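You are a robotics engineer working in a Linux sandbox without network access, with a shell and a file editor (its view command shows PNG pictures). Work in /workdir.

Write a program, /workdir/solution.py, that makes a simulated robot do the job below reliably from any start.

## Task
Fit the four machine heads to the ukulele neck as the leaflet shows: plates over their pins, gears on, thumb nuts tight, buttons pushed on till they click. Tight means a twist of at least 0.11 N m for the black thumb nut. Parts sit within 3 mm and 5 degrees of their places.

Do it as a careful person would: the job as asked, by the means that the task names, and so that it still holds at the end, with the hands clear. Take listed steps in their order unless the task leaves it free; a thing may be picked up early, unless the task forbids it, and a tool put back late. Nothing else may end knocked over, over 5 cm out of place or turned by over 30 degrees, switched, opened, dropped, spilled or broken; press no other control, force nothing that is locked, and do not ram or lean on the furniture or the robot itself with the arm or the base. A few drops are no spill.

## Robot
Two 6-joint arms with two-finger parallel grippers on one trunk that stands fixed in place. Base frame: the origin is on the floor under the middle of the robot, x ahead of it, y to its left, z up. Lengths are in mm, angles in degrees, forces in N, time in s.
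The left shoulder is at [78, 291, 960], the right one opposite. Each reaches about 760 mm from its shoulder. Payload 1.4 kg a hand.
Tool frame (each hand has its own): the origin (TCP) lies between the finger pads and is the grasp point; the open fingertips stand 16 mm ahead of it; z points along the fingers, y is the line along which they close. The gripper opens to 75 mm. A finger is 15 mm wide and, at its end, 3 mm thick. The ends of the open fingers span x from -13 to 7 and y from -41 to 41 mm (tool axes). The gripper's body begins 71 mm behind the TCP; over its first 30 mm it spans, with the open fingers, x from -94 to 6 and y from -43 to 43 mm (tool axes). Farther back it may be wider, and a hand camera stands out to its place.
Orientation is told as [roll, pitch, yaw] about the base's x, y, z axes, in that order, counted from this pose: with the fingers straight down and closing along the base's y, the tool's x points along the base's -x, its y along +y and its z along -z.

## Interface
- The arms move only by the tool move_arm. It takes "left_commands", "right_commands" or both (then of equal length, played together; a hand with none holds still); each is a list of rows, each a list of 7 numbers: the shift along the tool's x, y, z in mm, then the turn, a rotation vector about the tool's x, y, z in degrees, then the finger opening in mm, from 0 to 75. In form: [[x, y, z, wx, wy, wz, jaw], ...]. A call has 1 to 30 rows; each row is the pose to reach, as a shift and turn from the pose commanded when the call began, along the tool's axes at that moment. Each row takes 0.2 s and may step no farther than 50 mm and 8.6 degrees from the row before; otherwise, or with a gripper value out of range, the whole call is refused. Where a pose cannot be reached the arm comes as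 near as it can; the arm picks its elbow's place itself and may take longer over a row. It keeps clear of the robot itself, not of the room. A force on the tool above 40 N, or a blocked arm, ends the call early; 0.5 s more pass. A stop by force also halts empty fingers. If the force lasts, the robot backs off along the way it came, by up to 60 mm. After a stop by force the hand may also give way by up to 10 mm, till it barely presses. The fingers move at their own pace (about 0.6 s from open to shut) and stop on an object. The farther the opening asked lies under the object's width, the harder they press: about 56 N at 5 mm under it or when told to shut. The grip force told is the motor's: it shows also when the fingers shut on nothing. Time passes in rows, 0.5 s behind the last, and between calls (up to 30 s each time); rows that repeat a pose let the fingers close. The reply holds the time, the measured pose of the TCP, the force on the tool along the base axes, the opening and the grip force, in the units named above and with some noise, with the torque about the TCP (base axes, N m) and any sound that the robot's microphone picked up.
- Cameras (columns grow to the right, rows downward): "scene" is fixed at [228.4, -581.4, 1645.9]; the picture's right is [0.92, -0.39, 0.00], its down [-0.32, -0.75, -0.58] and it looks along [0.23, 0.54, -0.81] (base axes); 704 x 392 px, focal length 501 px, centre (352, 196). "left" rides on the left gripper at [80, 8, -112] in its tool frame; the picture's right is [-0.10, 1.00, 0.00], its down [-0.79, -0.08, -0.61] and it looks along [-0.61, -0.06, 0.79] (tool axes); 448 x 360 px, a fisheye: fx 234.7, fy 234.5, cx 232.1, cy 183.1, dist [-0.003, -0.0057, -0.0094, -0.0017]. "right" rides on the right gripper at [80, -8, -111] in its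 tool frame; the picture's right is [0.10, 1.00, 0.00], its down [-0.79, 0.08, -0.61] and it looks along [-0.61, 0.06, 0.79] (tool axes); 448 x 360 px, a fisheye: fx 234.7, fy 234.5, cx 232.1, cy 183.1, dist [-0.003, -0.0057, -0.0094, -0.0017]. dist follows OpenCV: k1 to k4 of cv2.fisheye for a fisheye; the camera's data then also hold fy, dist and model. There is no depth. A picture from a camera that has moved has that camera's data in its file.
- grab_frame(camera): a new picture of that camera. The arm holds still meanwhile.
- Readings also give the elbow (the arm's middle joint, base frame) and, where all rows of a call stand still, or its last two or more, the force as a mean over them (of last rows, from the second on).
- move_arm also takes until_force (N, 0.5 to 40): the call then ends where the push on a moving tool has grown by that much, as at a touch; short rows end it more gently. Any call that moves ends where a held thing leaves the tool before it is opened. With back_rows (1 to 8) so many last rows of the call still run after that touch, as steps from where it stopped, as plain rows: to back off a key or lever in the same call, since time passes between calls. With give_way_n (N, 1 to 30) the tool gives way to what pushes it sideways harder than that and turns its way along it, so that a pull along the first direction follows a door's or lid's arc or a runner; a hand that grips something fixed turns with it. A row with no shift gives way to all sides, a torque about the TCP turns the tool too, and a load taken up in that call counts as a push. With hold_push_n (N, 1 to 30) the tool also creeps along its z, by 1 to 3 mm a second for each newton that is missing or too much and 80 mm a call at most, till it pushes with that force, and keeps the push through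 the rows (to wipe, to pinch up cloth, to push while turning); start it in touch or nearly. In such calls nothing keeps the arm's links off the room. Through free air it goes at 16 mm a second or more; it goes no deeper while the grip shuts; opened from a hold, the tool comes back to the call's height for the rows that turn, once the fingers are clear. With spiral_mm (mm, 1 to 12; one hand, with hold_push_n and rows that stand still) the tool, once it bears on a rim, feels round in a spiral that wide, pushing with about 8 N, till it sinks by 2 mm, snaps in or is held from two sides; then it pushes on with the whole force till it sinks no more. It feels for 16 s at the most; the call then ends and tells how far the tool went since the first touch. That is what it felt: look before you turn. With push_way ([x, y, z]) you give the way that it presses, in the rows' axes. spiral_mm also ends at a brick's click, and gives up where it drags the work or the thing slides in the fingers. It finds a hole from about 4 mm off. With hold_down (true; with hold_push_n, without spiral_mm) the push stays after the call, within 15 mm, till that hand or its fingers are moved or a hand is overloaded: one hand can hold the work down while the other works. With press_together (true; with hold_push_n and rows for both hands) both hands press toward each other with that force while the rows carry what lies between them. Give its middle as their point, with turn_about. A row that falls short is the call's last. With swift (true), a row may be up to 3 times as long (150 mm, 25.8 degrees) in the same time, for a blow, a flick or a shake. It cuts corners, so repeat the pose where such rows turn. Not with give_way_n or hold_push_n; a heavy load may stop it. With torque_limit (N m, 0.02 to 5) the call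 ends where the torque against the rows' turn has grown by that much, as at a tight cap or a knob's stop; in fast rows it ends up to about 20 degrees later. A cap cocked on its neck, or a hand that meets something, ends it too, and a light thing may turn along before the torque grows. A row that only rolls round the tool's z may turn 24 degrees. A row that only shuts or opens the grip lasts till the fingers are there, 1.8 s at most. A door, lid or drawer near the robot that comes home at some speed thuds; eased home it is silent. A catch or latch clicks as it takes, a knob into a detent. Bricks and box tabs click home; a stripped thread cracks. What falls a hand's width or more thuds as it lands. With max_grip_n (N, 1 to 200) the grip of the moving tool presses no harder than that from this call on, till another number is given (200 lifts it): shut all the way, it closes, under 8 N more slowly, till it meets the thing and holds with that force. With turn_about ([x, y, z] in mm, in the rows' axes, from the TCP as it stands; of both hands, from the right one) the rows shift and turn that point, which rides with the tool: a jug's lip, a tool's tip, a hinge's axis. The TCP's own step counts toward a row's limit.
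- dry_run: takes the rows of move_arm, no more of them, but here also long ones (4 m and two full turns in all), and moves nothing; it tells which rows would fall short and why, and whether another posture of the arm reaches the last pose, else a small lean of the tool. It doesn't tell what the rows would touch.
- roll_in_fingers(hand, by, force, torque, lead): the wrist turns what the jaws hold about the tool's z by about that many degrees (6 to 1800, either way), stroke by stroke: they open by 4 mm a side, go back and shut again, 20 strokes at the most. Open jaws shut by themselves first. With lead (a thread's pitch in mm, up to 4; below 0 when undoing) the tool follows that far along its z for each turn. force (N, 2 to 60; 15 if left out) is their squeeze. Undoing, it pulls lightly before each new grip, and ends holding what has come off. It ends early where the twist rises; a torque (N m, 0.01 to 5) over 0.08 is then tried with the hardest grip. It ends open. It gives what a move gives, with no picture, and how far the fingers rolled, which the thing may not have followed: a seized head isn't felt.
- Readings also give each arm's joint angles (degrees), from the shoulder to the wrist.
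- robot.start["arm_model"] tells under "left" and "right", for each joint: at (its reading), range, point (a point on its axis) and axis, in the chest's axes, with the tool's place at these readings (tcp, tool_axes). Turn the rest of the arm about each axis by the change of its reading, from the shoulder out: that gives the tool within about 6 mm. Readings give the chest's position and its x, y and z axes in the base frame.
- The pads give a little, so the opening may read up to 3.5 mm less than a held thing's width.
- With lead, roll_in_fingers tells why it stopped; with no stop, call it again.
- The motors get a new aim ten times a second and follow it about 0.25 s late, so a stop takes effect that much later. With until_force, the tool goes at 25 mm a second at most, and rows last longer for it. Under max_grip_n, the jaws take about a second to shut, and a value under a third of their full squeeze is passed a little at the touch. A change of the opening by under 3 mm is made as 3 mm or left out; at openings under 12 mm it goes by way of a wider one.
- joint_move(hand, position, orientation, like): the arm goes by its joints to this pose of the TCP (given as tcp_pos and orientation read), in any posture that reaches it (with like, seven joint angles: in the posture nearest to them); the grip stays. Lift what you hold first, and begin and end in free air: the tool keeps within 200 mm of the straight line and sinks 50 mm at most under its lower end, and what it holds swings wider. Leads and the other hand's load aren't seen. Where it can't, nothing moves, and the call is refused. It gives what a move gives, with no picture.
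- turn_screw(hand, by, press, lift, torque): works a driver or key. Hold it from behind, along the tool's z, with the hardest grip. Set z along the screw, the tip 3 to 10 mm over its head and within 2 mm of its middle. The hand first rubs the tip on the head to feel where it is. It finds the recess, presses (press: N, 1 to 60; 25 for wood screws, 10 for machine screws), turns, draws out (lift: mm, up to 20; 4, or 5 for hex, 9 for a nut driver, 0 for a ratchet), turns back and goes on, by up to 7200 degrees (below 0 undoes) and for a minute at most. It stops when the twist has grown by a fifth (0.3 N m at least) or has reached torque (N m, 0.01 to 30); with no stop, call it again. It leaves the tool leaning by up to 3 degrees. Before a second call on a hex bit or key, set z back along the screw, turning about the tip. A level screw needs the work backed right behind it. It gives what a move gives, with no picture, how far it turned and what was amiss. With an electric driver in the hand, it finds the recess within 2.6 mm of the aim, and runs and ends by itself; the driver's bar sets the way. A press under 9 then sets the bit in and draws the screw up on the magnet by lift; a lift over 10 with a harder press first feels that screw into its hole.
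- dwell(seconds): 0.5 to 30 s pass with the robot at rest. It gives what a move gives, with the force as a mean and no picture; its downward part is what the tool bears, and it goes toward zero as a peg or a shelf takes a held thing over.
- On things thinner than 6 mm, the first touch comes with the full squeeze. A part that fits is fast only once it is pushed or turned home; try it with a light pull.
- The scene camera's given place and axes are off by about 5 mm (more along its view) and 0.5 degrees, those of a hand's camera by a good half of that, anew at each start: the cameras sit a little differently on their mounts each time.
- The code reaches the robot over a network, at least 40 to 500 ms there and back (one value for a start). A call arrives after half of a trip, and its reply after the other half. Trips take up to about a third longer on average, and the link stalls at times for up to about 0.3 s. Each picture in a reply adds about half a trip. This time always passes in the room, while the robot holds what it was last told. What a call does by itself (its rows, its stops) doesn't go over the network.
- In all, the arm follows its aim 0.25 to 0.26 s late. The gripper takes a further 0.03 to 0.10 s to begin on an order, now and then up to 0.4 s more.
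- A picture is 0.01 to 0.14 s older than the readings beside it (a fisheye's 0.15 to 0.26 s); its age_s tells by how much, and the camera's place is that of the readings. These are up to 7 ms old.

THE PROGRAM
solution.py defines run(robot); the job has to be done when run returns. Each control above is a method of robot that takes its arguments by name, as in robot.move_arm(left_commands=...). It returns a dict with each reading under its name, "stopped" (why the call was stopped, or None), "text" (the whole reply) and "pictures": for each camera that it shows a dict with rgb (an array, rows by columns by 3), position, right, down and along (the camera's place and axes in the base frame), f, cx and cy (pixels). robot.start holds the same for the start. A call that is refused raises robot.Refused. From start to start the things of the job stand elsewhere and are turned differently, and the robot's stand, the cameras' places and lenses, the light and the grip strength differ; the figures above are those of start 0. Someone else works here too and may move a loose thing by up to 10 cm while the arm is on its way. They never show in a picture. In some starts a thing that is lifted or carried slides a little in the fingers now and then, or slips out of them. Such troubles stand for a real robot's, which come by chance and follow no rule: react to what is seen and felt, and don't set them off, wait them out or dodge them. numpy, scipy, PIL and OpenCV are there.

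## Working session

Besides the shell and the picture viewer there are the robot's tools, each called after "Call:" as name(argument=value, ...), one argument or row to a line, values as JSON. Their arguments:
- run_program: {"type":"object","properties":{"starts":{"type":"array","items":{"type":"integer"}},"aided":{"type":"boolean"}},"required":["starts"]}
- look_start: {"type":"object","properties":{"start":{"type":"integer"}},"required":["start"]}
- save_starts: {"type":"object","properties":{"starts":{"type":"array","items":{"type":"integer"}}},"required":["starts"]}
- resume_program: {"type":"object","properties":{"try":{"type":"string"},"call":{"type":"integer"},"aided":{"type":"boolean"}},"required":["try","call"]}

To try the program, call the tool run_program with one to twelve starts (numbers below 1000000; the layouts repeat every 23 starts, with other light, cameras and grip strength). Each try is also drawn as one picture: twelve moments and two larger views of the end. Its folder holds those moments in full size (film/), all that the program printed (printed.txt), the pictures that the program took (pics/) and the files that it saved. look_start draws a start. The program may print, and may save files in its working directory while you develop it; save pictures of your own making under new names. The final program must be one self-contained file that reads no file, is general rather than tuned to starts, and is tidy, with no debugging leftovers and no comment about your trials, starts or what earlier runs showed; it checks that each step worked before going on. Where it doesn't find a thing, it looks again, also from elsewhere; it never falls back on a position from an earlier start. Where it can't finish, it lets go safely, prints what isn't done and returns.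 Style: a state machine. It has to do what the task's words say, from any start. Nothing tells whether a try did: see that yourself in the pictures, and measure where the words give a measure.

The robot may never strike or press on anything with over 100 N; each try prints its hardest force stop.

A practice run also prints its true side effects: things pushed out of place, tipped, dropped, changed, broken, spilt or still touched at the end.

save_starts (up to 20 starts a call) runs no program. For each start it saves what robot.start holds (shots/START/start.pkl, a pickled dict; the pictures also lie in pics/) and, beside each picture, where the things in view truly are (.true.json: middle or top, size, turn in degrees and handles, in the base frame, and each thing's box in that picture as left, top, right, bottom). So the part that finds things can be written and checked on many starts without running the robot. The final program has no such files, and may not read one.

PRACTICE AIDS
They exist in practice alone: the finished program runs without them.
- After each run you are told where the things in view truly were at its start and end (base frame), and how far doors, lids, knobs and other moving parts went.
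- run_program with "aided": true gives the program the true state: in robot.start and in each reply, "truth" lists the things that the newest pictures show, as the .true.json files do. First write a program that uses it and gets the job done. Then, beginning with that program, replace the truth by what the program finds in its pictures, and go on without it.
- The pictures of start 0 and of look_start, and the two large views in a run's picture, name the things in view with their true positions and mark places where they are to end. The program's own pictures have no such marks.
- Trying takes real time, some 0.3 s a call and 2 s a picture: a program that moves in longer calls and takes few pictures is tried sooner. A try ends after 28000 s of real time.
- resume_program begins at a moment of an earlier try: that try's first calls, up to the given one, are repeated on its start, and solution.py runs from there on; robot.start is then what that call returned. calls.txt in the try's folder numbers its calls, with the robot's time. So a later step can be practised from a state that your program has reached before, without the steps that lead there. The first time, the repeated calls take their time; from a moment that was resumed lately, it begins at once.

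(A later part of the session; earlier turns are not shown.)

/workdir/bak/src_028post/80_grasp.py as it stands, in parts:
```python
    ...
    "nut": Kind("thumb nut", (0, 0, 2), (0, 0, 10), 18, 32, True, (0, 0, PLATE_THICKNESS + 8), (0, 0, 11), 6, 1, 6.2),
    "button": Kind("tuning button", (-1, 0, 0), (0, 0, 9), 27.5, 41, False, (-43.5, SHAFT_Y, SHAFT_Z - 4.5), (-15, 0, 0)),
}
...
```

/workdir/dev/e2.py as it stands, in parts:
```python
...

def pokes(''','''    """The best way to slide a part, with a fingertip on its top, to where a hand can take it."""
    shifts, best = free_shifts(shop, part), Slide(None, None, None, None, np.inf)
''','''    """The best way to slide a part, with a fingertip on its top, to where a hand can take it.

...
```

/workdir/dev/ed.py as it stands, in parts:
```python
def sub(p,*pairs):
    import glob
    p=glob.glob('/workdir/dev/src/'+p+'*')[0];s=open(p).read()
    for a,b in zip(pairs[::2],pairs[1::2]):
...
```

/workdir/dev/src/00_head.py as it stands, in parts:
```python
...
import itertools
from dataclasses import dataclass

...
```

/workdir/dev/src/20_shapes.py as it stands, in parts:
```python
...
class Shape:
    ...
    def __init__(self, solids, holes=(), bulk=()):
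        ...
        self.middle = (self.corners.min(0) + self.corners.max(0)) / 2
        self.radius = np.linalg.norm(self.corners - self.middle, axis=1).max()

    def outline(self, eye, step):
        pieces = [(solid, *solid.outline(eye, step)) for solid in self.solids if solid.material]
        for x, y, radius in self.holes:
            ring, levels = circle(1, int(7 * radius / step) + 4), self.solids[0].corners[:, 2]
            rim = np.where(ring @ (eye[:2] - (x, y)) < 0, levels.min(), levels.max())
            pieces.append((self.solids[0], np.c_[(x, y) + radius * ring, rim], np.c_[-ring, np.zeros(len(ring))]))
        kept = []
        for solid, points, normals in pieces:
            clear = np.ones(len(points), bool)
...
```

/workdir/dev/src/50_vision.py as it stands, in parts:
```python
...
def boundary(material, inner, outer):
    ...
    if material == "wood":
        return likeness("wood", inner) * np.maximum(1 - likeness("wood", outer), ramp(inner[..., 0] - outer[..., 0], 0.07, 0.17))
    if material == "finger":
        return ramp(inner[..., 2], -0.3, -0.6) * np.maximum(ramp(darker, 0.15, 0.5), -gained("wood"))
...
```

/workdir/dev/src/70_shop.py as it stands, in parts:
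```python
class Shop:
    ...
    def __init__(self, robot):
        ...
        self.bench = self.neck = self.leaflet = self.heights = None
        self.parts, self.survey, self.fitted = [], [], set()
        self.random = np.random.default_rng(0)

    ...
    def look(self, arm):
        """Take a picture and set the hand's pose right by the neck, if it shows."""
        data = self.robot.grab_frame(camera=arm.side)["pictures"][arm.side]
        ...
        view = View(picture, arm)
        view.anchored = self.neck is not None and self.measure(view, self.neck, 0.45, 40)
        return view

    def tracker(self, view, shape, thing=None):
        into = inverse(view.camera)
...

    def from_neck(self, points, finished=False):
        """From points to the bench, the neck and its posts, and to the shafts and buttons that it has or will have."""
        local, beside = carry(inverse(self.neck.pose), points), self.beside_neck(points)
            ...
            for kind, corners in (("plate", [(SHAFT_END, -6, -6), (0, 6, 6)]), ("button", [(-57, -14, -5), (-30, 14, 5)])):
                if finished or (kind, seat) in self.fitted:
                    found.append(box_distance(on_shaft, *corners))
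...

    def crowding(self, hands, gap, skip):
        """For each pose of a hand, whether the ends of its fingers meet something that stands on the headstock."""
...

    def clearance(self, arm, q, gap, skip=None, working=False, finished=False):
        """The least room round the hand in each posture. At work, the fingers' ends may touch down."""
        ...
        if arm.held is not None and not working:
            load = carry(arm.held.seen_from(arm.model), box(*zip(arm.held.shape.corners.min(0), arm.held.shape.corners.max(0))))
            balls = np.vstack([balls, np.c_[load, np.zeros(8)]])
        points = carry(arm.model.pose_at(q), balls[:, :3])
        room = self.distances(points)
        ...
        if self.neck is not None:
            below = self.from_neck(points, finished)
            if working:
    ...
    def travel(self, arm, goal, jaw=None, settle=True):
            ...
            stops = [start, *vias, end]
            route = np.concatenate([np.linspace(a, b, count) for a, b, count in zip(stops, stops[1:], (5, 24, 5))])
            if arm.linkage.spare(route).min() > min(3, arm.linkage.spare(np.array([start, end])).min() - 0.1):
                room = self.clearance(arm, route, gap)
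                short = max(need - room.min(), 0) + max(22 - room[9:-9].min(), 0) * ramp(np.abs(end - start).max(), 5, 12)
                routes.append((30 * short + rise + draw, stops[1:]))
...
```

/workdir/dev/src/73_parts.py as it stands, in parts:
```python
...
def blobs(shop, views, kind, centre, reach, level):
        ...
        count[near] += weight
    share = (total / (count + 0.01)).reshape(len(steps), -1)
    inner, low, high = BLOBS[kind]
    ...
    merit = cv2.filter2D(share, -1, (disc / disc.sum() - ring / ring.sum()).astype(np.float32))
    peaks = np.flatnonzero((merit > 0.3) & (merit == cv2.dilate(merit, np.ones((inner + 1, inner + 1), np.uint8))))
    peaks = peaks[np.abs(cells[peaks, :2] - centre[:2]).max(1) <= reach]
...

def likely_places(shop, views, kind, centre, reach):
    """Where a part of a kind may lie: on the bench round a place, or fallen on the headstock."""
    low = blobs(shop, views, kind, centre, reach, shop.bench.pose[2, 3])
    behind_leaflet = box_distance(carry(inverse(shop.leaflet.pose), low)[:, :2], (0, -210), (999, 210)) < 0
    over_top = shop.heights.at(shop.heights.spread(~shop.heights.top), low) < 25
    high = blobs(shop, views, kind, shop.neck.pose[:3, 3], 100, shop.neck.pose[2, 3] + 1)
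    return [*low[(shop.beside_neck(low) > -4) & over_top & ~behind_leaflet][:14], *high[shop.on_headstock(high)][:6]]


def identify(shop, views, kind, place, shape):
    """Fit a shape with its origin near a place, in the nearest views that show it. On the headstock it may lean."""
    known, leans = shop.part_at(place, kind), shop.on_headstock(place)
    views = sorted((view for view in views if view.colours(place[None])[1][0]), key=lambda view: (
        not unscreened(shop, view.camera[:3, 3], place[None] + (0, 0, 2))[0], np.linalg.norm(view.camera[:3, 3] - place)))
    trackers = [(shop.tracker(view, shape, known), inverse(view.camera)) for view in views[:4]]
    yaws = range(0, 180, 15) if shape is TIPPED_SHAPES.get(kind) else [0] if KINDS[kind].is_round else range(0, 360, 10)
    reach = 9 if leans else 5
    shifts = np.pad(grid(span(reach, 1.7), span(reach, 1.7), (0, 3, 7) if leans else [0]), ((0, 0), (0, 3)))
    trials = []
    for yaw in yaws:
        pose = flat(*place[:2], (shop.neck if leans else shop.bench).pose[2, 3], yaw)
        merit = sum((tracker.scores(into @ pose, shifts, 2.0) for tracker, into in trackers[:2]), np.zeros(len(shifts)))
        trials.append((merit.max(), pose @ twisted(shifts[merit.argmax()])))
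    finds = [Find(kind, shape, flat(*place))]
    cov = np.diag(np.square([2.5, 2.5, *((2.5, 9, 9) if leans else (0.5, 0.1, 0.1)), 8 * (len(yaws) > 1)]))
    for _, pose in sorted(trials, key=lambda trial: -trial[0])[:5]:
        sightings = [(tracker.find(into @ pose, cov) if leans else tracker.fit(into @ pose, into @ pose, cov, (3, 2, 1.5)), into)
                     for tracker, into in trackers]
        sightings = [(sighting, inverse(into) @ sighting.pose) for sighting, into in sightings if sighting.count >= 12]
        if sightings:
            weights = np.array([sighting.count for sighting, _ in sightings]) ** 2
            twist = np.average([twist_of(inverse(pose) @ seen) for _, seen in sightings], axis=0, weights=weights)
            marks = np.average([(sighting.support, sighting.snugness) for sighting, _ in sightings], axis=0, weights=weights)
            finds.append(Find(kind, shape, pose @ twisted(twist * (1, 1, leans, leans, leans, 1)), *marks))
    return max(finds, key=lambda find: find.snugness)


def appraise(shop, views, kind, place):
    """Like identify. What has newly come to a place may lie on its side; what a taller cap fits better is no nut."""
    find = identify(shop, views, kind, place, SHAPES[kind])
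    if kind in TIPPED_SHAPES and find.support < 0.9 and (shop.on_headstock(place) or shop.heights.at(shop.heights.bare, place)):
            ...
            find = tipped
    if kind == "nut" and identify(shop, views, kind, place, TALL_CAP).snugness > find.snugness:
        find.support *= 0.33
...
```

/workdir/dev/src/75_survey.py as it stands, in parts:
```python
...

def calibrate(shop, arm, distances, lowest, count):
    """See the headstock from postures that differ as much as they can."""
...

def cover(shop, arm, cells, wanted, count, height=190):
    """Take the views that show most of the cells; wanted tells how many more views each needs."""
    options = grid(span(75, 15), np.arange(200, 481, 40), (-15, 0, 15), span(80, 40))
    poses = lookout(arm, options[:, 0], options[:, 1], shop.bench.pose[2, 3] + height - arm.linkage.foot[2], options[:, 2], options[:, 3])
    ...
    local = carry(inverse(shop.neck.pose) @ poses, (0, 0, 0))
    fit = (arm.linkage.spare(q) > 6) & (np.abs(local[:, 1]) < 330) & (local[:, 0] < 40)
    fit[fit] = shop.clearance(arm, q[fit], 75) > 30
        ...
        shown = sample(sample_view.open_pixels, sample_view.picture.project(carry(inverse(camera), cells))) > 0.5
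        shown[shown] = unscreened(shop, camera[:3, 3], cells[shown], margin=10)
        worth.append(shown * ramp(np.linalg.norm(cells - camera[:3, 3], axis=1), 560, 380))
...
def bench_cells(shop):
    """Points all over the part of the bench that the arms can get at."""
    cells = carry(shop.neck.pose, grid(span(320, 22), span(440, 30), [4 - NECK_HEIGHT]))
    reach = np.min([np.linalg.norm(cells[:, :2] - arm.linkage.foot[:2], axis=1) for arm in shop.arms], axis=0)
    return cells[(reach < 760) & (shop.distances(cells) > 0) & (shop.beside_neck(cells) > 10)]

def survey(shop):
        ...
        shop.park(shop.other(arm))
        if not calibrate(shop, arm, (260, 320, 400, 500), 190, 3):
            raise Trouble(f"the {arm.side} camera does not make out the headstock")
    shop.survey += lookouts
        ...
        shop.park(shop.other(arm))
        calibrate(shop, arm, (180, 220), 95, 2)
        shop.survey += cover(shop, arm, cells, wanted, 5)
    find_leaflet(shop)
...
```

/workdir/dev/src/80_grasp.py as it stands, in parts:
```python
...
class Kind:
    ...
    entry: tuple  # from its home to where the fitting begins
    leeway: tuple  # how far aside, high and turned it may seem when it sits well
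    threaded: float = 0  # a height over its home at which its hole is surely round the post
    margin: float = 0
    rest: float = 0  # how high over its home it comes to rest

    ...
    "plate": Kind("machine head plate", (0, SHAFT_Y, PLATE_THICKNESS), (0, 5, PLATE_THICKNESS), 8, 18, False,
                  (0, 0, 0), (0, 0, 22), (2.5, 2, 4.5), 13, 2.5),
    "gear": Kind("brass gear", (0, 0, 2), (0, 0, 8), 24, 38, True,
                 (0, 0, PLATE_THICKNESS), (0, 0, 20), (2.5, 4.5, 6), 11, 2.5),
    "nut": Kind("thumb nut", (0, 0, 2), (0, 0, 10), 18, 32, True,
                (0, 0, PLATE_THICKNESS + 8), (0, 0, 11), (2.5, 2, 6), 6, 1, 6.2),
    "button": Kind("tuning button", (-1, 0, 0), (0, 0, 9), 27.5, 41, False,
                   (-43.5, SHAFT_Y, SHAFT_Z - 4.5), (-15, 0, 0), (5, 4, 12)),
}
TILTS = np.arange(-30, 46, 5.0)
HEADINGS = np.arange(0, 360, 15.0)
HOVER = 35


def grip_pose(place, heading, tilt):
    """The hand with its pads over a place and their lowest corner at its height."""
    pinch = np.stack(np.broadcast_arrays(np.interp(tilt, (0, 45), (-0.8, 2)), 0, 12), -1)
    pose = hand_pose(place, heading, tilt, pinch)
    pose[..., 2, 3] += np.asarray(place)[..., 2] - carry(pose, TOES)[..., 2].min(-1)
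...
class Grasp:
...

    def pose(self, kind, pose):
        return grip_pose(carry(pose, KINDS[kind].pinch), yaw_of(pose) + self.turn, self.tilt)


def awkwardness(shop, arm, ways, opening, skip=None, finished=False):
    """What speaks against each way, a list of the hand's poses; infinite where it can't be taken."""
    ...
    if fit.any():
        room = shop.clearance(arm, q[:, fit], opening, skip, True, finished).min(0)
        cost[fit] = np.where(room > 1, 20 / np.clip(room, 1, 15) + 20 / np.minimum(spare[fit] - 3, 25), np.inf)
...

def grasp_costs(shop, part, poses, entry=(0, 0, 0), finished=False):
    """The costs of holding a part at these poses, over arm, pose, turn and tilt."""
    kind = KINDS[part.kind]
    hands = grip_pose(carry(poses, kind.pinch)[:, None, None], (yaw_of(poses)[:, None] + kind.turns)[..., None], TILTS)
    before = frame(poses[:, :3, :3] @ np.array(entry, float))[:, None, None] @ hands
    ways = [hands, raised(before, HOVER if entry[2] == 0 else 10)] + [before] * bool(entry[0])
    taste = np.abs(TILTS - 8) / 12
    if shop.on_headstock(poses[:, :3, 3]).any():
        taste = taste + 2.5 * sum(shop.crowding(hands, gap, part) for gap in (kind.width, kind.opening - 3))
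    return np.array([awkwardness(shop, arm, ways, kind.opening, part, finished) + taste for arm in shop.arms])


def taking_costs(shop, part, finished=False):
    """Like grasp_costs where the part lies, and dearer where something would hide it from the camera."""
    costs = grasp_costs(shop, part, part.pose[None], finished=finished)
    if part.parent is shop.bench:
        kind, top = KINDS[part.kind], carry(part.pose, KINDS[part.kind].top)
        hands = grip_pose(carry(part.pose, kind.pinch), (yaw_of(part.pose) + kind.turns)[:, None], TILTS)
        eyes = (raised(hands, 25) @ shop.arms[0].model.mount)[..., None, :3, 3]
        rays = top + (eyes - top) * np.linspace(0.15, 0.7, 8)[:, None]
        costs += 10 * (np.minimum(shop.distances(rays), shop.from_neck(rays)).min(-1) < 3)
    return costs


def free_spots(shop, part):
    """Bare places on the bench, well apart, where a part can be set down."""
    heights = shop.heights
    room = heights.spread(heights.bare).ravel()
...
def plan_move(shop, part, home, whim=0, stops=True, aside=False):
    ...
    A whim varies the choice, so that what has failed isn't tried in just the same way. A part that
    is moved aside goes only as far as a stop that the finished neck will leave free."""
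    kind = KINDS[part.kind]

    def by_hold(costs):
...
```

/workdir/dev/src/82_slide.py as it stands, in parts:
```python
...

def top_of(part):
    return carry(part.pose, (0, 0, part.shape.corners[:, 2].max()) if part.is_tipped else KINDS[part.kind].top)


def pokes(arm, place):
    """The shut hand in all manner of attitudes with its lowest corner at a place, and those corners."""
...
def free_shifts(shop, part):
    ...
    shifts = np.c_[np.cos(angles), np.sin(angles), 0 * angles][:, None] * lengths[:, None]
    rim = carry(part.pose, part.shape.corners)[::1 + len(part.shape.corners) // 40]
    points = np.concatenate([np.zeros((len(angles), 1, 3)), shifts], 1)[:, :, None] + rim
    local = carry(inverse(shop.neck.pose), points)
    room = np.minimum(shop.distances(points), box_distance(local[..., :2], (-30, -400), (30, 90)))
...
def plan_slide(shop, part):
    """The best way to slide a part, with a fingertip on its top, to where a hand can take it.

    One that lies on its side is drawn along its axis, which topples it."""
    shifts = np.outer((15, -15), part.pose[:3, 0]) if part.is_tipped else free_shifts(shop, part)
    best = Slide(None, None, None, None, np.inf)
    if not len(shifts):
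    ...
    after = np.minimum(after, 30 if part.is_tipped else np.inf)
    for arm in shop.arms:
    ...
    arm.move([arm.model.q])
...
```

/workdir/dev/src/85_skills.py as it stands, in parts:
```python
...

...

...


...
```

```bash
cd /workdir && cat > /tmp/e1.py <<'E'
import sys;sys.path.insert(0,'/workdir/dev')
from ed import *
# ---- shapes: dots
sub('20','''        self.radius = np.linalg.norm(self.corners - self.middle, axis=1).max()

''','''        self.radius = np.linalg.norm(self.corners - self.middle, axis=1).max()

    @functools.cached_property
    def dots(self):
        """Points all over the shape, a few millimetres apart."""
        points = np.vstack([solid.starts + share * solid.runs for solid in self.body for share in np.linspace(0, 1, 7)])
        points = points[np.argsort(-np.linalg.norm(points - self.middle, axis=1))]
        return points[np.unique(np.round(points / 8), axis=0, return_index=True)[1]]

''')
# ---- vision: wood under glare
sub('50','''        return likeness("wood", inner) * np.maximum(1 - likeness("wood", outer), ramp(inner[..., 0] - outer[..., 0], 0.07, 0.17))
''','''        plain = likeness("wood", inner) * np.maximum(1 - likeness("wood", outer), ramp(inner[..., 0] - outer[..., 0], 0.07, 0.17))
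        return np.maximum(plain, 0.5 * likeness("bench", outer) * ramp(outer[..., 1] - inner[..., 1], 0.08, 0.16))
''')
# ---- shop
sub('70','''        self.parts, self.survey, self.fitted = [], [], set()
''','''        self.parts, self.landmarks, self.survey, self.fitted = [], [], [], set()
''','''        """Take a picture and set the hand's pose right by the neck, if it shows."""''',
'''        """Take a picture and set the hand's pose right by the neck and the gears on it, if they show."""''',
'''        view.anchored = self.neck is not None and self.measure(view, self.neck, 0.45, 40)
''','''        view.anchored = self.neck is not None and self.measure(view, self.neck, 0.45, 40)
        near = [part for part in self.landmarks if np.linalg.norm(part.middle - view.camera[:3, 3]) < 220]
        view.anchored |= sum(self.measure(view, part, 0.65, 25) for part in near) > 1
''','''    def from_neck(self, points, finished=False):
        """From points to the bench, the neck and its posts, and to the shafts and buttons that it has or will have."""''',
'''    def from_neck(self, points, coming=()):
        """From points to the bench, the neck and its posts, and to the shafts and buttons that it has or that are coming."""''',
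'''                if finished or (kind, seat) in self.fitted:''','''                if kind in coming or (kind, seat) in self.fitted:''',
'''    def crowding(self''','''    def is_roofed(self, part, poses, coming):
        """For each pose of a part on the bench, whether the headstock, a shaft or a button is over it."""
        points = carry(poses, part.shape.dots)
        points[..., 2] = self.neck.pose[2, 3] + SHAFT_Z
        return (self.beside_neck(points).min(-1) < -4) | (self.from_neck(points, coming).min(-1) < 2)

    def crowding(self''',
'''working=False, finished=False):''','''working=False, coming=()):''',
'''            load = carry(arm.held.seen_from(arm.model), box(*zip(arm.held.shape.corners.min(0), arm.held.shape.corners.max(0))))
            balls = np.vstack([balls, np.c_[load, np.zeros(8)]])
''','''            load = carry(arm.held.seen_from(arm.model), arm.held.shape.dots)
            balls = np.vstack([balls, np.pad(load, ((0, 0), (0, 1)))])
''','''self.from_neck(points, finished)''','''self.from_neck(points, coming)''',
'''(5, 24, 5))])''','''(9, 24, 9))])''','''room[9:-9]''','''room[13:-13]''')
# ---- grasps
cut('80','TILTS = np.arange','HEADINGS =','''TIPPED_KINDS = {"gear": replace(KINDS["gear"], pinch=(0, 0, 9), top=(0, 0, 24.4), is_round=False),
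                "nut": replace(KINDS["nut"], pinch=(0, 0, 6), top=(0, 0, 18.2), is_round=False)}
TILTS = np.arange(-30, 46, 5.0)
''')
sub('00','from dataclasses import dataclass','from dataclasses import dataclass, replace')
sub('80','''HOVER = 35

''','''HOVER = 35


def traits(part):
    return (TIPPED_KINDS if part.is_tipped else KINDS)[part.kind]

''','''    def pose(self, kind, pose):
        return grip_pose(carry(pose, KINDS[kind].pinch), yaw_of(pose) + self.turn, self.tilt)
''','''    def pose(self, part):
        return grip_pose(carry(part.pose, traits(part).pinch), yaw_of(part.pose) + self.turn, self.tilt)
''','skip=None, finished=False):','skip=None, coming=()):','skip, True, finished)','skip, True, coming)')
cut('80','def grasp_costs','def free_spots','''def grasp_costs(shop, part, poses, entry=(0, 0, 0), finished=False):
    """The costs of holding a part at these poses, over arm, pose, turn and tilt.

    They can be told for the neck as it is, or as finished as it may be when the part's turn comes."""
    kind, coming = traits(part), ("plate", part.kind) * finished
    hands = grip_pose(carry(poses, kind.pinch)[:, None, None], (yaw_of(poses)[:, None] + kind.turns)[..., None], TILTS)
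    taste = np.abs(TILTS - 8) / 12
    if poses[:, 2, 3].min(initial=np.inf) < shop.neck.pose[2, 3] - 20:
        ways = [hands, raised(hands, HOVER), raised(hands, NECK_HEIGHT + SHAFT_Z)]
        taste = taste + np.where(shop.is_roofed(part, poses, coming), np.inf, 0)[:, None, None]
    else:
        before = frame(poses[:, :3, :3] @ np.array(entry, float))[:, None, None] @ hands
        ways = [hands, raised(before, HOVER if entry[2] == 0 else 10)] + [before] * bool(entry[0])
        taste = taste + 2.5 * sum(shop.crowding(hands, gap, part) for gap in (kind.width, kind.opening - 3))
    return np.array([awkwardness(shop, arm, ways, kind.opening, part, coming) + taste for arm in shop.arms])


def taking_costs(shop, part, finished=False):
    """Like grasp_costs where the part lies, and dearer where something would hide it from the camera."""
    kind, costs = traits(part), grasp_costs(shop, part, part.pose[None], finished=finished)
    hands = grip_pose(carry(part.pose, kind.pinch), (yaw_of(part.pose) + kind.turns)[:, None], TILTS)
    eyes, top = (raised(hands, 25) @ shop.arms[0].model.mount)[..., None, :3, 3], carry(part.pose, kind.top)
    rays = top + (eyes - top) * np.linspace(0.15, 0.7, 8)[:, None]
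    return costs + 10 * (np.minimum(shop.distances(rays), shop.from_neck(rays)).min(-1) < 3)


''')
sub('80','''    is moved aside goes only as far as a stop that the finished neck will leave free."""
    kind = KINDS[part.kind]
''','''    is moved aside goes only as far as a stop that the finished neck will leave free."""
    kind = traits(part)
''')
# ---- slides
cut('82','def top_of','def pokes','''def top_of(part):
    return carry(part.pose, traits(part).top)


''')
sub('82','''    rim = carry(part.pose, part.shape.corners)[::1 + len(part.shape.corners) // 40]
    points = np.concatenate([np.zeros((len(angles), 1, 3)), shifts], 1)[:, :, None] + rim
''','''    points = np.concatenate([np.zeros((len(angles), 1, 3)), shifts], 1)[:, :, None] + carry(part.pose, part.shape.dots)
''','''    """The best way to slide a part, with a fingertip on its top, to where a hand can take it.

    One that lies on its side is drawn along its axis, which topples it."""
    shifts = np.outer((15, -15), part.pose[:3, 0]) if part.is_tipped else free_shifts(shop, part)
''','''    """The best way to slide a part, with a fingertip on its top, to where a hand can take it."""
    shifts = free_shifts(shop, part)
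''','''    after = np.minimum(after, 30 if part.is_tipped else np.inf)
''','','''    part.shape = SHAPES[part.kind]
''','')
E
python3 /tmp/e1.py; cat out/d41.txt out/d31.txt
```

```text
replay: end 473
dumped [452, 454, 456, 458, 461, 463, 465, 469, 472]
```

```bash
cd /workdir && cat > /tmp/e2.py <<'E'
import sys;sys.path.insert(0,'/workdir/dev')
from ed import *
cut('73','    share = (total / (count + 0.01))','    peaks = np.flatnonzero','''    share, seen = ((value / (count + 0.01)).reshape(len(steps), -1) for value in (total, count))
    inner, low, high = BLOBS[kind]
    radii = np.linalg.norm(grid(span(high, 2.0), span(high, 2.0)), axis=1).reshape(len(span(high, 2.0)), -1)
    disc, ring = ((mask / mask.sum()).astype(np.float32) for mask in (radii <= inner, (radii >= low) & (radii <= high)))
    merit = cv2.filter2D(share, -1, disc) / np.maximum(cv2.filter2D(seen, -1, disc), 0.8) - cv2.filter2D(share, -1, ring)
''')
cut('73','def likely_places','def appraise','''def likely_places(shop, views, kind, centre, reach):
    """Where a part of a kind may lie: on the bench round a place, or fallen on the headstock."""
    low = blobs(shop, views, kind, centre, reach, shop.bench.pose[2, 3])
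    behind_leaflet = box_distance(carry(inverse(shop.leaflet.pose), low)[:, :2], (0, -210), (999, 210)) < 0
    over_top = (shop.heights.at(shop.heights.spread(~shop.heights.top), low) < 25) & (low[:, 0] > PLATFORM.corners[:, 0].max() - 40)
    taken, high = [part.middle for part in shop.parts if part.kind == kind and part.parent is shop.neck], []
    for level in (2, 12):
        for place in blobs(shop, views, kind, shop.neck.pose[:3, 3], 100, shop.neck.pose[2, 3] + level):
            if shop.on_headstock(place) and all(np.linalg.norm((place - other)[:2]) > 11 for other in taken + high):
                high.append(place)
    return [*low[(shop.beside_neck(low) > -4) & over_top & ~behind_leaflet][:14], *high[:5]]


def fit_lying(trackers, poses, turns):
    """The pose on the bench, near one of those given, that suits the pictures best, and its sightings."""
    shifts = np.pad(grid(span(5, 1.7), span(5, 1.7)), ((0, 0), (0, 4)))
    cov, fits = np.diag(np.square([2.5, 2.5, 0.5, 0.1, 0.1, 8 * turns])), []
    for pose in best_trials(trackers[:2], poses, shifts)[:5]:
        sightings = [(tracker.fit(into @ pose, into @ pose, cov, (3, 2, 1.5)), into) for tracker, into in trackers]
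        sightings = [(sighting, twist_of(inverse(into @ pose) @ sighting.pose)) for sighting, into in sightings if sighting.count >= 12]
        if sightings:
            twist = np.average([twist for _, twist in sightings], axis=0, weights=[sighting.count ** 2 for sighting, _ in sightings])
            fits.append((pose @ twisted(twist * (1, 1, 0, 0, 0, 1)), [sighting for sighting, _ in sightings]))
    return fits


def fit_perched(trackers, poses, turns):
    """Like fit_lying on the headstock, where a part may lean and lie high. Only all pictures together tell its depth."""
    shifts = np.pad(grid(span(9, 3), span(9, 3), (0, 4, 8, 12, 16)), ((0, 0), (0, 3)))
    random, fits = np.random.default_rng(0), []
    for pose in best_trials(trackers, poses, shifts)[:2]:
        spread = np.diag(np.square([2.5, 2.5, 3, 12, 12, 10 * turns]))
        for _ in range(4):
            twists = random.multivariate_normal(np.zeros(6), spread, 300, check_valid="ignore")
            best = twists[np.argsort(-sum(tracker.scores(into @ pose, twists) for tracker, into in trackers))[:20]]
            pose, spread = pose @ twisted(best.mean(0)), np.cov(best.T) + 0.1 * spread
        cov = np.diag(np.square([0.8, 0.8, 0.8, 3, 3, 3 * turns]))
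        for _ in range(2):
            sightings = [tracker.fit(into @ pose, into @ pose, cov, (3, 2, 1.5)) for tracker, into in trackers]
            pull = sum(sighting.information @ twist_of(inverse(into @ pose) @ sighting.pose) - sighting.pull
                       for sighting, (_, into) in zip(sightings, trackers))
            pose = pose @ twisted(np.linalg.solve(np.eye(6) + cov @ sum(sighting.information for sighting in sightings), cov @ pull))
        fits.append((pose, sightings))
    return fits


def best_trials(trackers, poses, shifts):
    """Each pose moved by the shift that suits the pictures best, the best pose first."""
    merits = np.array([sum(tracker.scores(into @ pose, shifts, 2.0) for tracker, into in trackers) for pose in poses])
    return (poses @ twisted(shifts[merits.argmax(1)]))[np.argsort(-merits.max(1))]


def identify(shop, views, kind, place, shape):
    """Fit a shape with its origin near a place, in the nearest views that show it."""
    known, perched = shop.part_at(place, kind), shop.on_headstock(place)
    views = sorted((view for view in views if view.colours(place[None])[1][0] and (view.anchored or not perched)), key=lambda view: (
        not unscreened(shop, view.camera[:3, 3], place[None] + (0, 0, 2))[0], np.linalg.norm(view.camera[:3, 3] - place)))
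    trackers = [(shop.tracker(view, shape, known), inverse(view.camera)) for view in views[:4]]
    yaws = np.arange(0, 180, 15) if shape is TIPPED_SHAPES.get(kind) else np.arange(0, 360, 360 if KINDS[kind].is_round else 10)
    poses = flat(*place[:2], (shop.neck if perched else shop.bench).pose[2, 3]) @ spin(2, yaws)
    finds = [Find(kind, shape, flat(*place))]
    for pose, sightings in (fit_perched if perched else fit_lying)(trackers, poses, len(yaws) > 1) if trackers else []:
        marks = [(sighting.support, sighting.snugness) for sighting in sightings]
        finds.append(Find(kind, shape, pose, *np.average(marks, axis=0, weights=[sighting.count ** 2 + 1 for sighting in sightings])))
    return max(finds, key=lambda find: find.snugness)


''')
sub('73','''    if kind == "nut" and identify(shop, views, kind, place, TALL_CAP).snugness > find.snugness:''',
'''    if kind == "nut" and not shop.on_headstock(place) and identify(shop, views, kind, place, TALL_CAP).snugness > find.snugness:''')
# ---- survey
cut('75','def calibrate','def cover','''def orbit(shop, arm, distances, lowest, count):
    """Take views of the headstock from postures that differ as much as they can, until so many have shown it."""
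    taken, views = [], []
    for _ in range(count + 2):
        poses, options = viewpoints(shop, arm, shop.neck.pose[:3, 3], distances, lowest)
        if sum(view.anchored for view in views) == count or not len(poses):
            break
        marks = options / (60, 60, 18)
        if taken:
            merit = np.linalg.norm(marks[:, None] - taken, axis=2).min(1) - 0.5 * marks[:, 0] - 0.3 * np.abs(marks[:, 1])
        else:
            merit = -np.abs(marks[:, 1]) - 0.5 * marks[:, 0]
        taken.append(marks[merit.argmax()])
        shop.travel(arm, poses[merit.argmax()], 75)
        views.append(shop.look(arm))
    return views


''')
sub('75','''np.arange(200, 481, 40), (-15, 0, 15), span(80, 40))''','''np.arange(200, 601, 50), (-15, 0, 15, 30), span(120, 30))''',
'''(local[:, 0] < 40)''','''(local[:, 0] < 90)''','''cells[shown], margin=10)''','''cells[shown], margin=3)''',
'''    """Points all over the part of the bench that the arms can get at."""
    cells = carry(shop.neck.pose, grid(span(320, 22), span(440, 30), [4 - NECK_HEIGHT]))
''','''    """Points all over the part of the bench that the arms can get at, and thicker where the headstock hides it."""
    cells, close = (carry(shop.neck.pose, grid(span(x, 22 / density), span(y, 30 / density), [4 - NECK_HEIGHT]))
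                    for x, y, density in ((320, 440, 1), (60, 110, 3)))
    cells = np.vstack([cells, close[shop.beside_neck(close) < 14]])
''','''(shop.beside_neck(cells) > 10)]''','''(shop.beside_neck(cells) > 4)]''',
'''        if not calibrate(shop, arm, (260, 320, 400, 500), 190, 3):
''','''        shop.survey += orbit(shop, arm, (260, 320, 400, 500), 190, 3)
        if not any(view.anchored and view.model is arm.model for view in shop.survey):
''','''        calibrate(shop, arm, (180, 220), 95, 2)
''','''        shop.survey += orbit(shop, arm, (180, 220), 95, 2)
''')
# ---- stock
sub('86','''    """Take new views of the bench round a place, with one arm and then the other, until they show enough."""''',
'''    """Take new views round a place, with one arm and then the other, until they show enough."""''',
'''        views += cover(shop, arm, cells, wanted, 2 + reach // 150, shop.random.uniform(130, 190))
''','''        if shop.beside_neck(centre) < 40 and shop.fitted:
            views += orbit(shop, arm, (150, 190), 95, 3)
        views += cover(shop, arm, cells, wanted, 2 + reach // 150, shop.random.uniform(110, 190))
''','''        return part.is_shy
''','''        return part.is_shy
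    if not shop.on_bench(part):
        return shop.measure(view, part, 0.4) or part.is_shy
''','''    turned = not KINDS[part.kind].is_round and''','''    turned = not traits(part).is_round and''',
'''    return find.support > (0.35 if seen else 0.6) or part.is_shy''','''    return find.support > (0.35 * (part.kind != "gear") if seen else 0.6) or part.is_shy''')
cut('86','def resting_place',None,'''def resting_place(shop, arm):
    """A pose on a bare spot of the bench to which the hand can bring what it holds.

    A part that was taken on its side is leaned so far that it falls flat."""
    part = arm.held
    spots = free_spots(shop, part)
    options = grid(np.arange(len(spots)), HEADINGS, (-55, -42, 42, 55) if part.is_tipped else [0])
    middle = frame(part.shape.middle)
    poses = spot_poses(shop, part, spots, options) @ middle @ spin(1, options[:, 2]) @ inverse(middle)
    poses[:, 2, 3] += shop.bench.pose[2, 3] - carry(poses, part.shape.corners)[..., 2].min(-1)
    hands = hand_for(arm, poses)
    cost = awkwardness(shop, arm, [hands, raised(hands, HOVER)], traits(part).opening, part)
    if not np.isfinite(cost.min(initial=np.inf)):
        raise Trouble("there is no place to lay the part down")
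    return poses[(cost + np.linalg.norm(twist_of(inverse(arm.pose) @ hands), axis=1) / 100 - np.abs(options[:, 2]) / 5).argmin()]
''')
# ---- skills
sub('85','''ON_HEADSTOCK = np.array([3, 3, 2, 6, 6, 8.0])
AS_TAKEN = np.array([0.7, 0.4, 0.4, 0.8, 0.8, 1.5])''','''ON_HEADSTOCK = np.array([1.2, 1.2, 0.8, 3, 3, 5])
AS_TAKEN = np.array([0.8, 0.4, 0.4, 0.8, 0.8, 1.5])''',
'''part.is_tipped or not KINDS[part.kind].is_round)''','''not traits(part).is_round)''')
cut('85','def pick(','def holds','''def pick(shop, part, grasp):
    arm, kind, lies_low = grasp.arm, traits(part), shop.on_bench(part)
    arm.move([arm.model.joints_for(raised(grasp.pose(part), kind.top[2] + 7 - kind.pinch[2] + 6 * (part.kind == "plate")))], kind.opening, settle=True)
    view = shop.look(arm)
    seen = lies_low and shop.measure(view, part, slack=lying_doubt(shop, part)) or shop.measure(view, part, 0.25)
    if not seen and shop.shows(view, part) and not part.is_shy:
        raise Missing(f"the {kind.name} has gone")
    if lies_low:
        level = PLATE_THICKNESS * (part.kind == "plate")
        touch_down(shop, arm, raised(grasp.pose(part), level - kind.pinch[2]), level)
    arm.glide(grasp.pose(part))
    note("pick off", twist_of(inverse(grasp.pose(part)) @ arm.pose))  # dev
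    arm.set_jaw(kind.width + 4, kind.width - 1, 0, 0, 0)
    note("gap", arm.gap, arm.reply[arm.side + "_finger_force"])  # dev
    if not -4 < arm.gap - kind.width < 2.5:
        raise Trouble(f"the fingers did not close on the {kind.name}")
    take_over(arm, part, grasp.turn)


def take_over(arm, part, turn):
    """The part is in the fingers: they have centred it and turned it square."""
    kind, hand = traits(part), arm.pose
    pinch = carry(part.pose, kind.pinch)
    pinch -= hand[:3, 1] * ((pinch - hand[:3, 3]) @ hand[:3, 1])
    heading = np.degrees(np.arctan2(-hand[0, 1], hand[1, 1]))
    pose = flat(*pinch, heading - (0 if kind.is_round else turn)) @ frame(-np.array(kind.pinch))
    arm.held, arm.hold = part, inverse(hand) @ pose
    part.put(arm.model, arm.hold, slack_of(part, AS_TAKEN))


def lift_off(shop, arm):
    """Lift the held part, slanting away from the neck if it lies close beside it."""
    shifts, part = np.pad(circle(10), ((0, 0), (0, 1))), arm.held
    room = shop.beside_neck(carry(part.pose, part.shape.dots) + shifts[:, None]).min(1)
    away = shifts[room.argmax()] * (room.max() < 16 and not shop.on_headstock(part.middle))
    arm.move([arm.model.joints_for(arm.within_reach(frame(away - rise * DOWN) @ arm.pose)) for rise in (15, HOVER)], step=12)


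def check_hold(shop, arm):
    """Look at the held part, and at the neck if it shows. Returns the view."""
    part = arm.held
    if not holds(arm):
        raise Missing(f"the {KINDS[part.kind].name} has slipped out")
    view = shop.look(arm)
    if part.kind == "plate":
        shop.measure(view, part, 0.4, 10, IN_HAND[part.kind])
    else:
        # Gloss and round flanks mislead every picture alike, so these must not add up against how the part was taken.
        part.put(arm.model, arm.hold, slack_of(part, AS_TAKEN))
        if not shop.measure(view, part, 0.55 if part.kind == "button" else 0.4, 10) and shop.measure(view, part, 0.78, 10, IN_HAND[part.kind]):
            arm.hold = part.seen_from(arm.model)
    return view


''')
sub('85','''carry(part.seen_from(arm.model), KINDS[part.kind].pinch), 3 * DOWN, step=4)''','''carry(part.seen_from(arm.model), traits(part).pinch), 3 * DOWN, step=4)''',
'''KINDS[part.kind].opening)
    lay(shop, part, part.pose, 0.5)''','''traits(part).opening)
    doubt, part.shape = 2 if part.is_tipped else 0.5, SHAPES[part.kind]
    lay(shop, part, part.pose, doubt)''')
cut('85','def thread','def work_down','''def thread(shop, arm, home):
    """Get the held part's hole over the tip of its post, lifting off and looking again where it misses."""
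    kind = KINDS[arm.held.kind]
    for attempt, aside in enumerate(ring(7, 2.5)):
        if kind.rest:
            caught = feel_post(shop, arm, home, aside, (-1) ** attempt)
        else:
            caught = lower(shop, arm, home, kind.threaded, 0, aside) < kind.threaded + 2.5
        if caught:
            return
        lower(shop, arm, home, kind.entry[2] - 1)
        check_hold(shop, arm)
    raise Trouble(f"the {kind.name} misses its post")


def feel_post(shop, arm, home, aside, way):
    """A nut takes in no more than the post's point. Whether it rests lower at a place than with its face on the post."""
    kind, beside = KINDS["nut"], 5.5 * way * unit((inverse(shop.neck.pose) @ arm.pose)[:2, 1])
    lower(shop, arm, home, kind.entry[2], 0, beside)
    top = lower(shop, arm, home, kind.threaded + 1, 3, beside)
    lower(shop, arm, home, top + 2.5, 0, aside)
    return lower(shop, arm, home, top - 1.8, 3, aside) < top - 0.8


''')
sub('80','''    margin: float = 0
''','','(2.5, 2, 4.5), 13, 2.5)','(2.5, 2, 4.5), 13)','(2.5, 4.5, 6), 11, 2.5)','(2.5, 4.5, 6), 11)','(2.5, 2, 6), 6, 1, 6.2)','(2.5, 2, 6), 6, 6.2)',
'''(-15, 0, 0), (5, 4, 12))''','''(-15, 0, 0))''','''    leeway: tuple  # how''','''    leeway: tuple = ()  # how''')
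cut('85','def inspect',None,'''def inspect(shop, arm, part, home):
    """Whether a part that was let go at its home sits there, as seen from here or else from elsewhere."""
    for attempt in range(3):
        if attempt:
            poses, _ = viewpoints(shop, arm, carry(shop.neck.pose @ home, (0, 0, 0)), (150, 180), 95)
            if len(poses):
                shop.travel(arm, poses[shop.random.integers(len(poses))], 50)
        part.put(shop.neck, raised(home, KINDS[part.kind].rest), slack_of(part, ON_SEAT))
        view, support = shop.look(arm), 0.65 if part.kind == "nut" else 0.55
        if view.anchored and shop.measure(view, part, support, slack=slack_of(part, OFF_SEAT)) and sits_well(shop, part, home):
            return True
    return False
''')
sub('87','''self.nut, 0.4, slack=np.array([0, 0, 3, 0, 0, 0]))''','''self.nut, 0.55)''','[0, 0, 0.4, 0, 0, 0]','[0, 0, 0.6, 0, 0, 0]')
E
python3 /tmp/e2.py; cat out/d31.txt; grep -h -B1 -A1 "lower 6 3" runs/02[89]*/notes.txt | grep "lower 6" | sed -E 's/ +/ /g' | cut -c1-90 | head -50
```

```text
run_down: the thumb nut is not between the fingers
check: the thumb nut has come off
replay: end 591
dumped [563, 565, 567, 569, 572, 574, 576, 578, 580, 582, 584, 587, 590]
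[307 t=864] lower 6 3 [ 0.92 -1.12 5.88 0. -0.05 -0.19] [-0.4 0.7 3. ]
[414 t=1137] lower 6 3 [ 1.89 1.69 9.13 -0.22 -0.67 0.25] [-0.5 0.5 3.4]
[417 t=1145] lower 6 3 [ 0.85 1.3 4.79 0.01 -0.2 -0.02] [2.5 0.2 0.1]
[491 t=1387] lower 6 3 [ 0.4 -1.47 6.61 0. -0.05 0.01] [-1.1 -0.8 2.6]
[510 t=1436] lower 6 3 [ 1.59 0.16 2.59 -0.06 -0.01 -0.13] [ 1.6 -0.2 2.1]
[686 t=1914] lower 6 3 [ 0.41 -0.93 6.92 -0.27 0.37 -0.06] [-1. 0.8 3. ]
[332 t=942] lower 6 3 [-0.17 -0.64 4.63 -0.11 0.25 -0.17] [0. 0.6 2.8]
[431 t=1213] lower 6 3 [ 0.35 -0.24 6.28 -0.04 -0.04 -0.16] [-0.3 0.7 2.9]
[545 t=1521] lower 6 3 [ 0.32 0.11 5.71 -0.13 -0.08 -0.16] [1.8 0.7 4.4]
[619 t=1766] lower 6 3 [ 0.25 0.08 5.49 0. -0.18 0.14] [0.7 0.8 3.5]
[383 t=1068] lower 6 3 [ 0.01 0.57 5.67 -0. 0.05 -0.07] [-1.3 -0.1 3.1]
[456 t=1304] lower 6 3 [ 0.66 0.42 5.76 -0.09 -0.21 0.04] [ 1.7 -0.3 3.6]
[530 t=1545] lower 6 3 [ 0.07 0.26 6.36 -0.02 -0.1 -0.16] [ 2.6 -0.9 4.6]
[615 t=1817] lower 6 3 [ 0.57 0.06 5.52 -0.13 -0.17 0.07] [-0.9 -0.9 2.1]
[409 t=1109] lower 6 3 [ 0.55 0.15 5.99 -0.06 -0.16 -0.9 ] [ 1.1 -0.8 2.7]
[484 t=1352] lower 6 3 [ 0.71 0.15 6.18 -0.09 0.08 -0.12] [-2. 1.7 2.3]
[584 t=1619] lower 6 3 [ 1.09 -0.52 5.08 -0.03 0.04 -0.1 ] [ 1. -0.9 2.9]
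[659 t=1864] lower 6 3 [-0.27 0.39 6. -0.03 0.15 0.19] [-1.1 -0.7 2.2]
[404 t=1122] lower 6 3 [ 0.55 -0.25 4.95 -0.23 -0.04 0.15] [0.3 0.5 3.1]
[506 t=1429] lower 6 3 [-0.28 -0.78 5.57 -0.12 0.27 0.05] [-0.4 0.7 2.9]
[637 t=1769] lower 6 3 [ 0.26 -0.42 5.85 0.3 0.27 -0.21] [ 0.2 -0.4 3.2]
[329 t=932] lower 6 3 [-0.73 -0.15 5.85 0. 0.1 0.01] [-0.4 0.4 2.3]
[420 t=1161] lower 6 3 [ 1.25 -0.18 4.54 0. -0.08 -0.11] [1.2 0.3 1.9]
[544 t=1490] lower 6 3 [-0.7 -0.06 6.58 0.01 0.15 0.02] [-0.3 0.4 2.8]
[344 t=1051] lower 6 3 [ 1.14 -0.31 4.93 -0.1 -0.1 -0.17] [ 1.2 -0.1 2.2]
[458 t=1369] lower 6 3 [ 1.18 0.16 4.1 -0.08 -0.23 -0.19] [0.4 0.1 2.8]
[543 t=1652] lower 6 3 [ 0.83 -0.33 4.31 -0.23 -0.24 -0.15] [ 0.6 -0.6 2.9]
[654 t=1944] lower 6 3 [ 0.97 -0.28 5.07 0.03 -0.33 -0.13] [-0.4 0.7 2.8]
[328 t=896] lower 6 3 [ 0.54 -0.44 5.59 0.02 -0.2 -0.36] [-0.1 0. 3. ]
[449 t=1190] lower 6 3 [ 0.42 0.09 5.92 -0.2 -0.15 0.04] [-0.7 -1.1 2.7]
[587 t=1589] lower 6 3 [ 1.35 0.3 7.26 0.12 0.04 -0.12] [-0.8 -0.5 2.9]
[590 t=1597] lower 6 3 [-0.22 0.34 4.92 -0.06 -0.21 0.07] [-0.5 0.7 3.2]
[719 t=1912] lower 6 3 [0.11 1.83 7.7 0.09 0.06 0.25] [ 1.8 -1.1 2.9]
[722 t=1920] lower 6 3 [ 0.54 0.29 5.73 0.07 -0.16 -0.71] [-0.9 0.4 3.1]
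```

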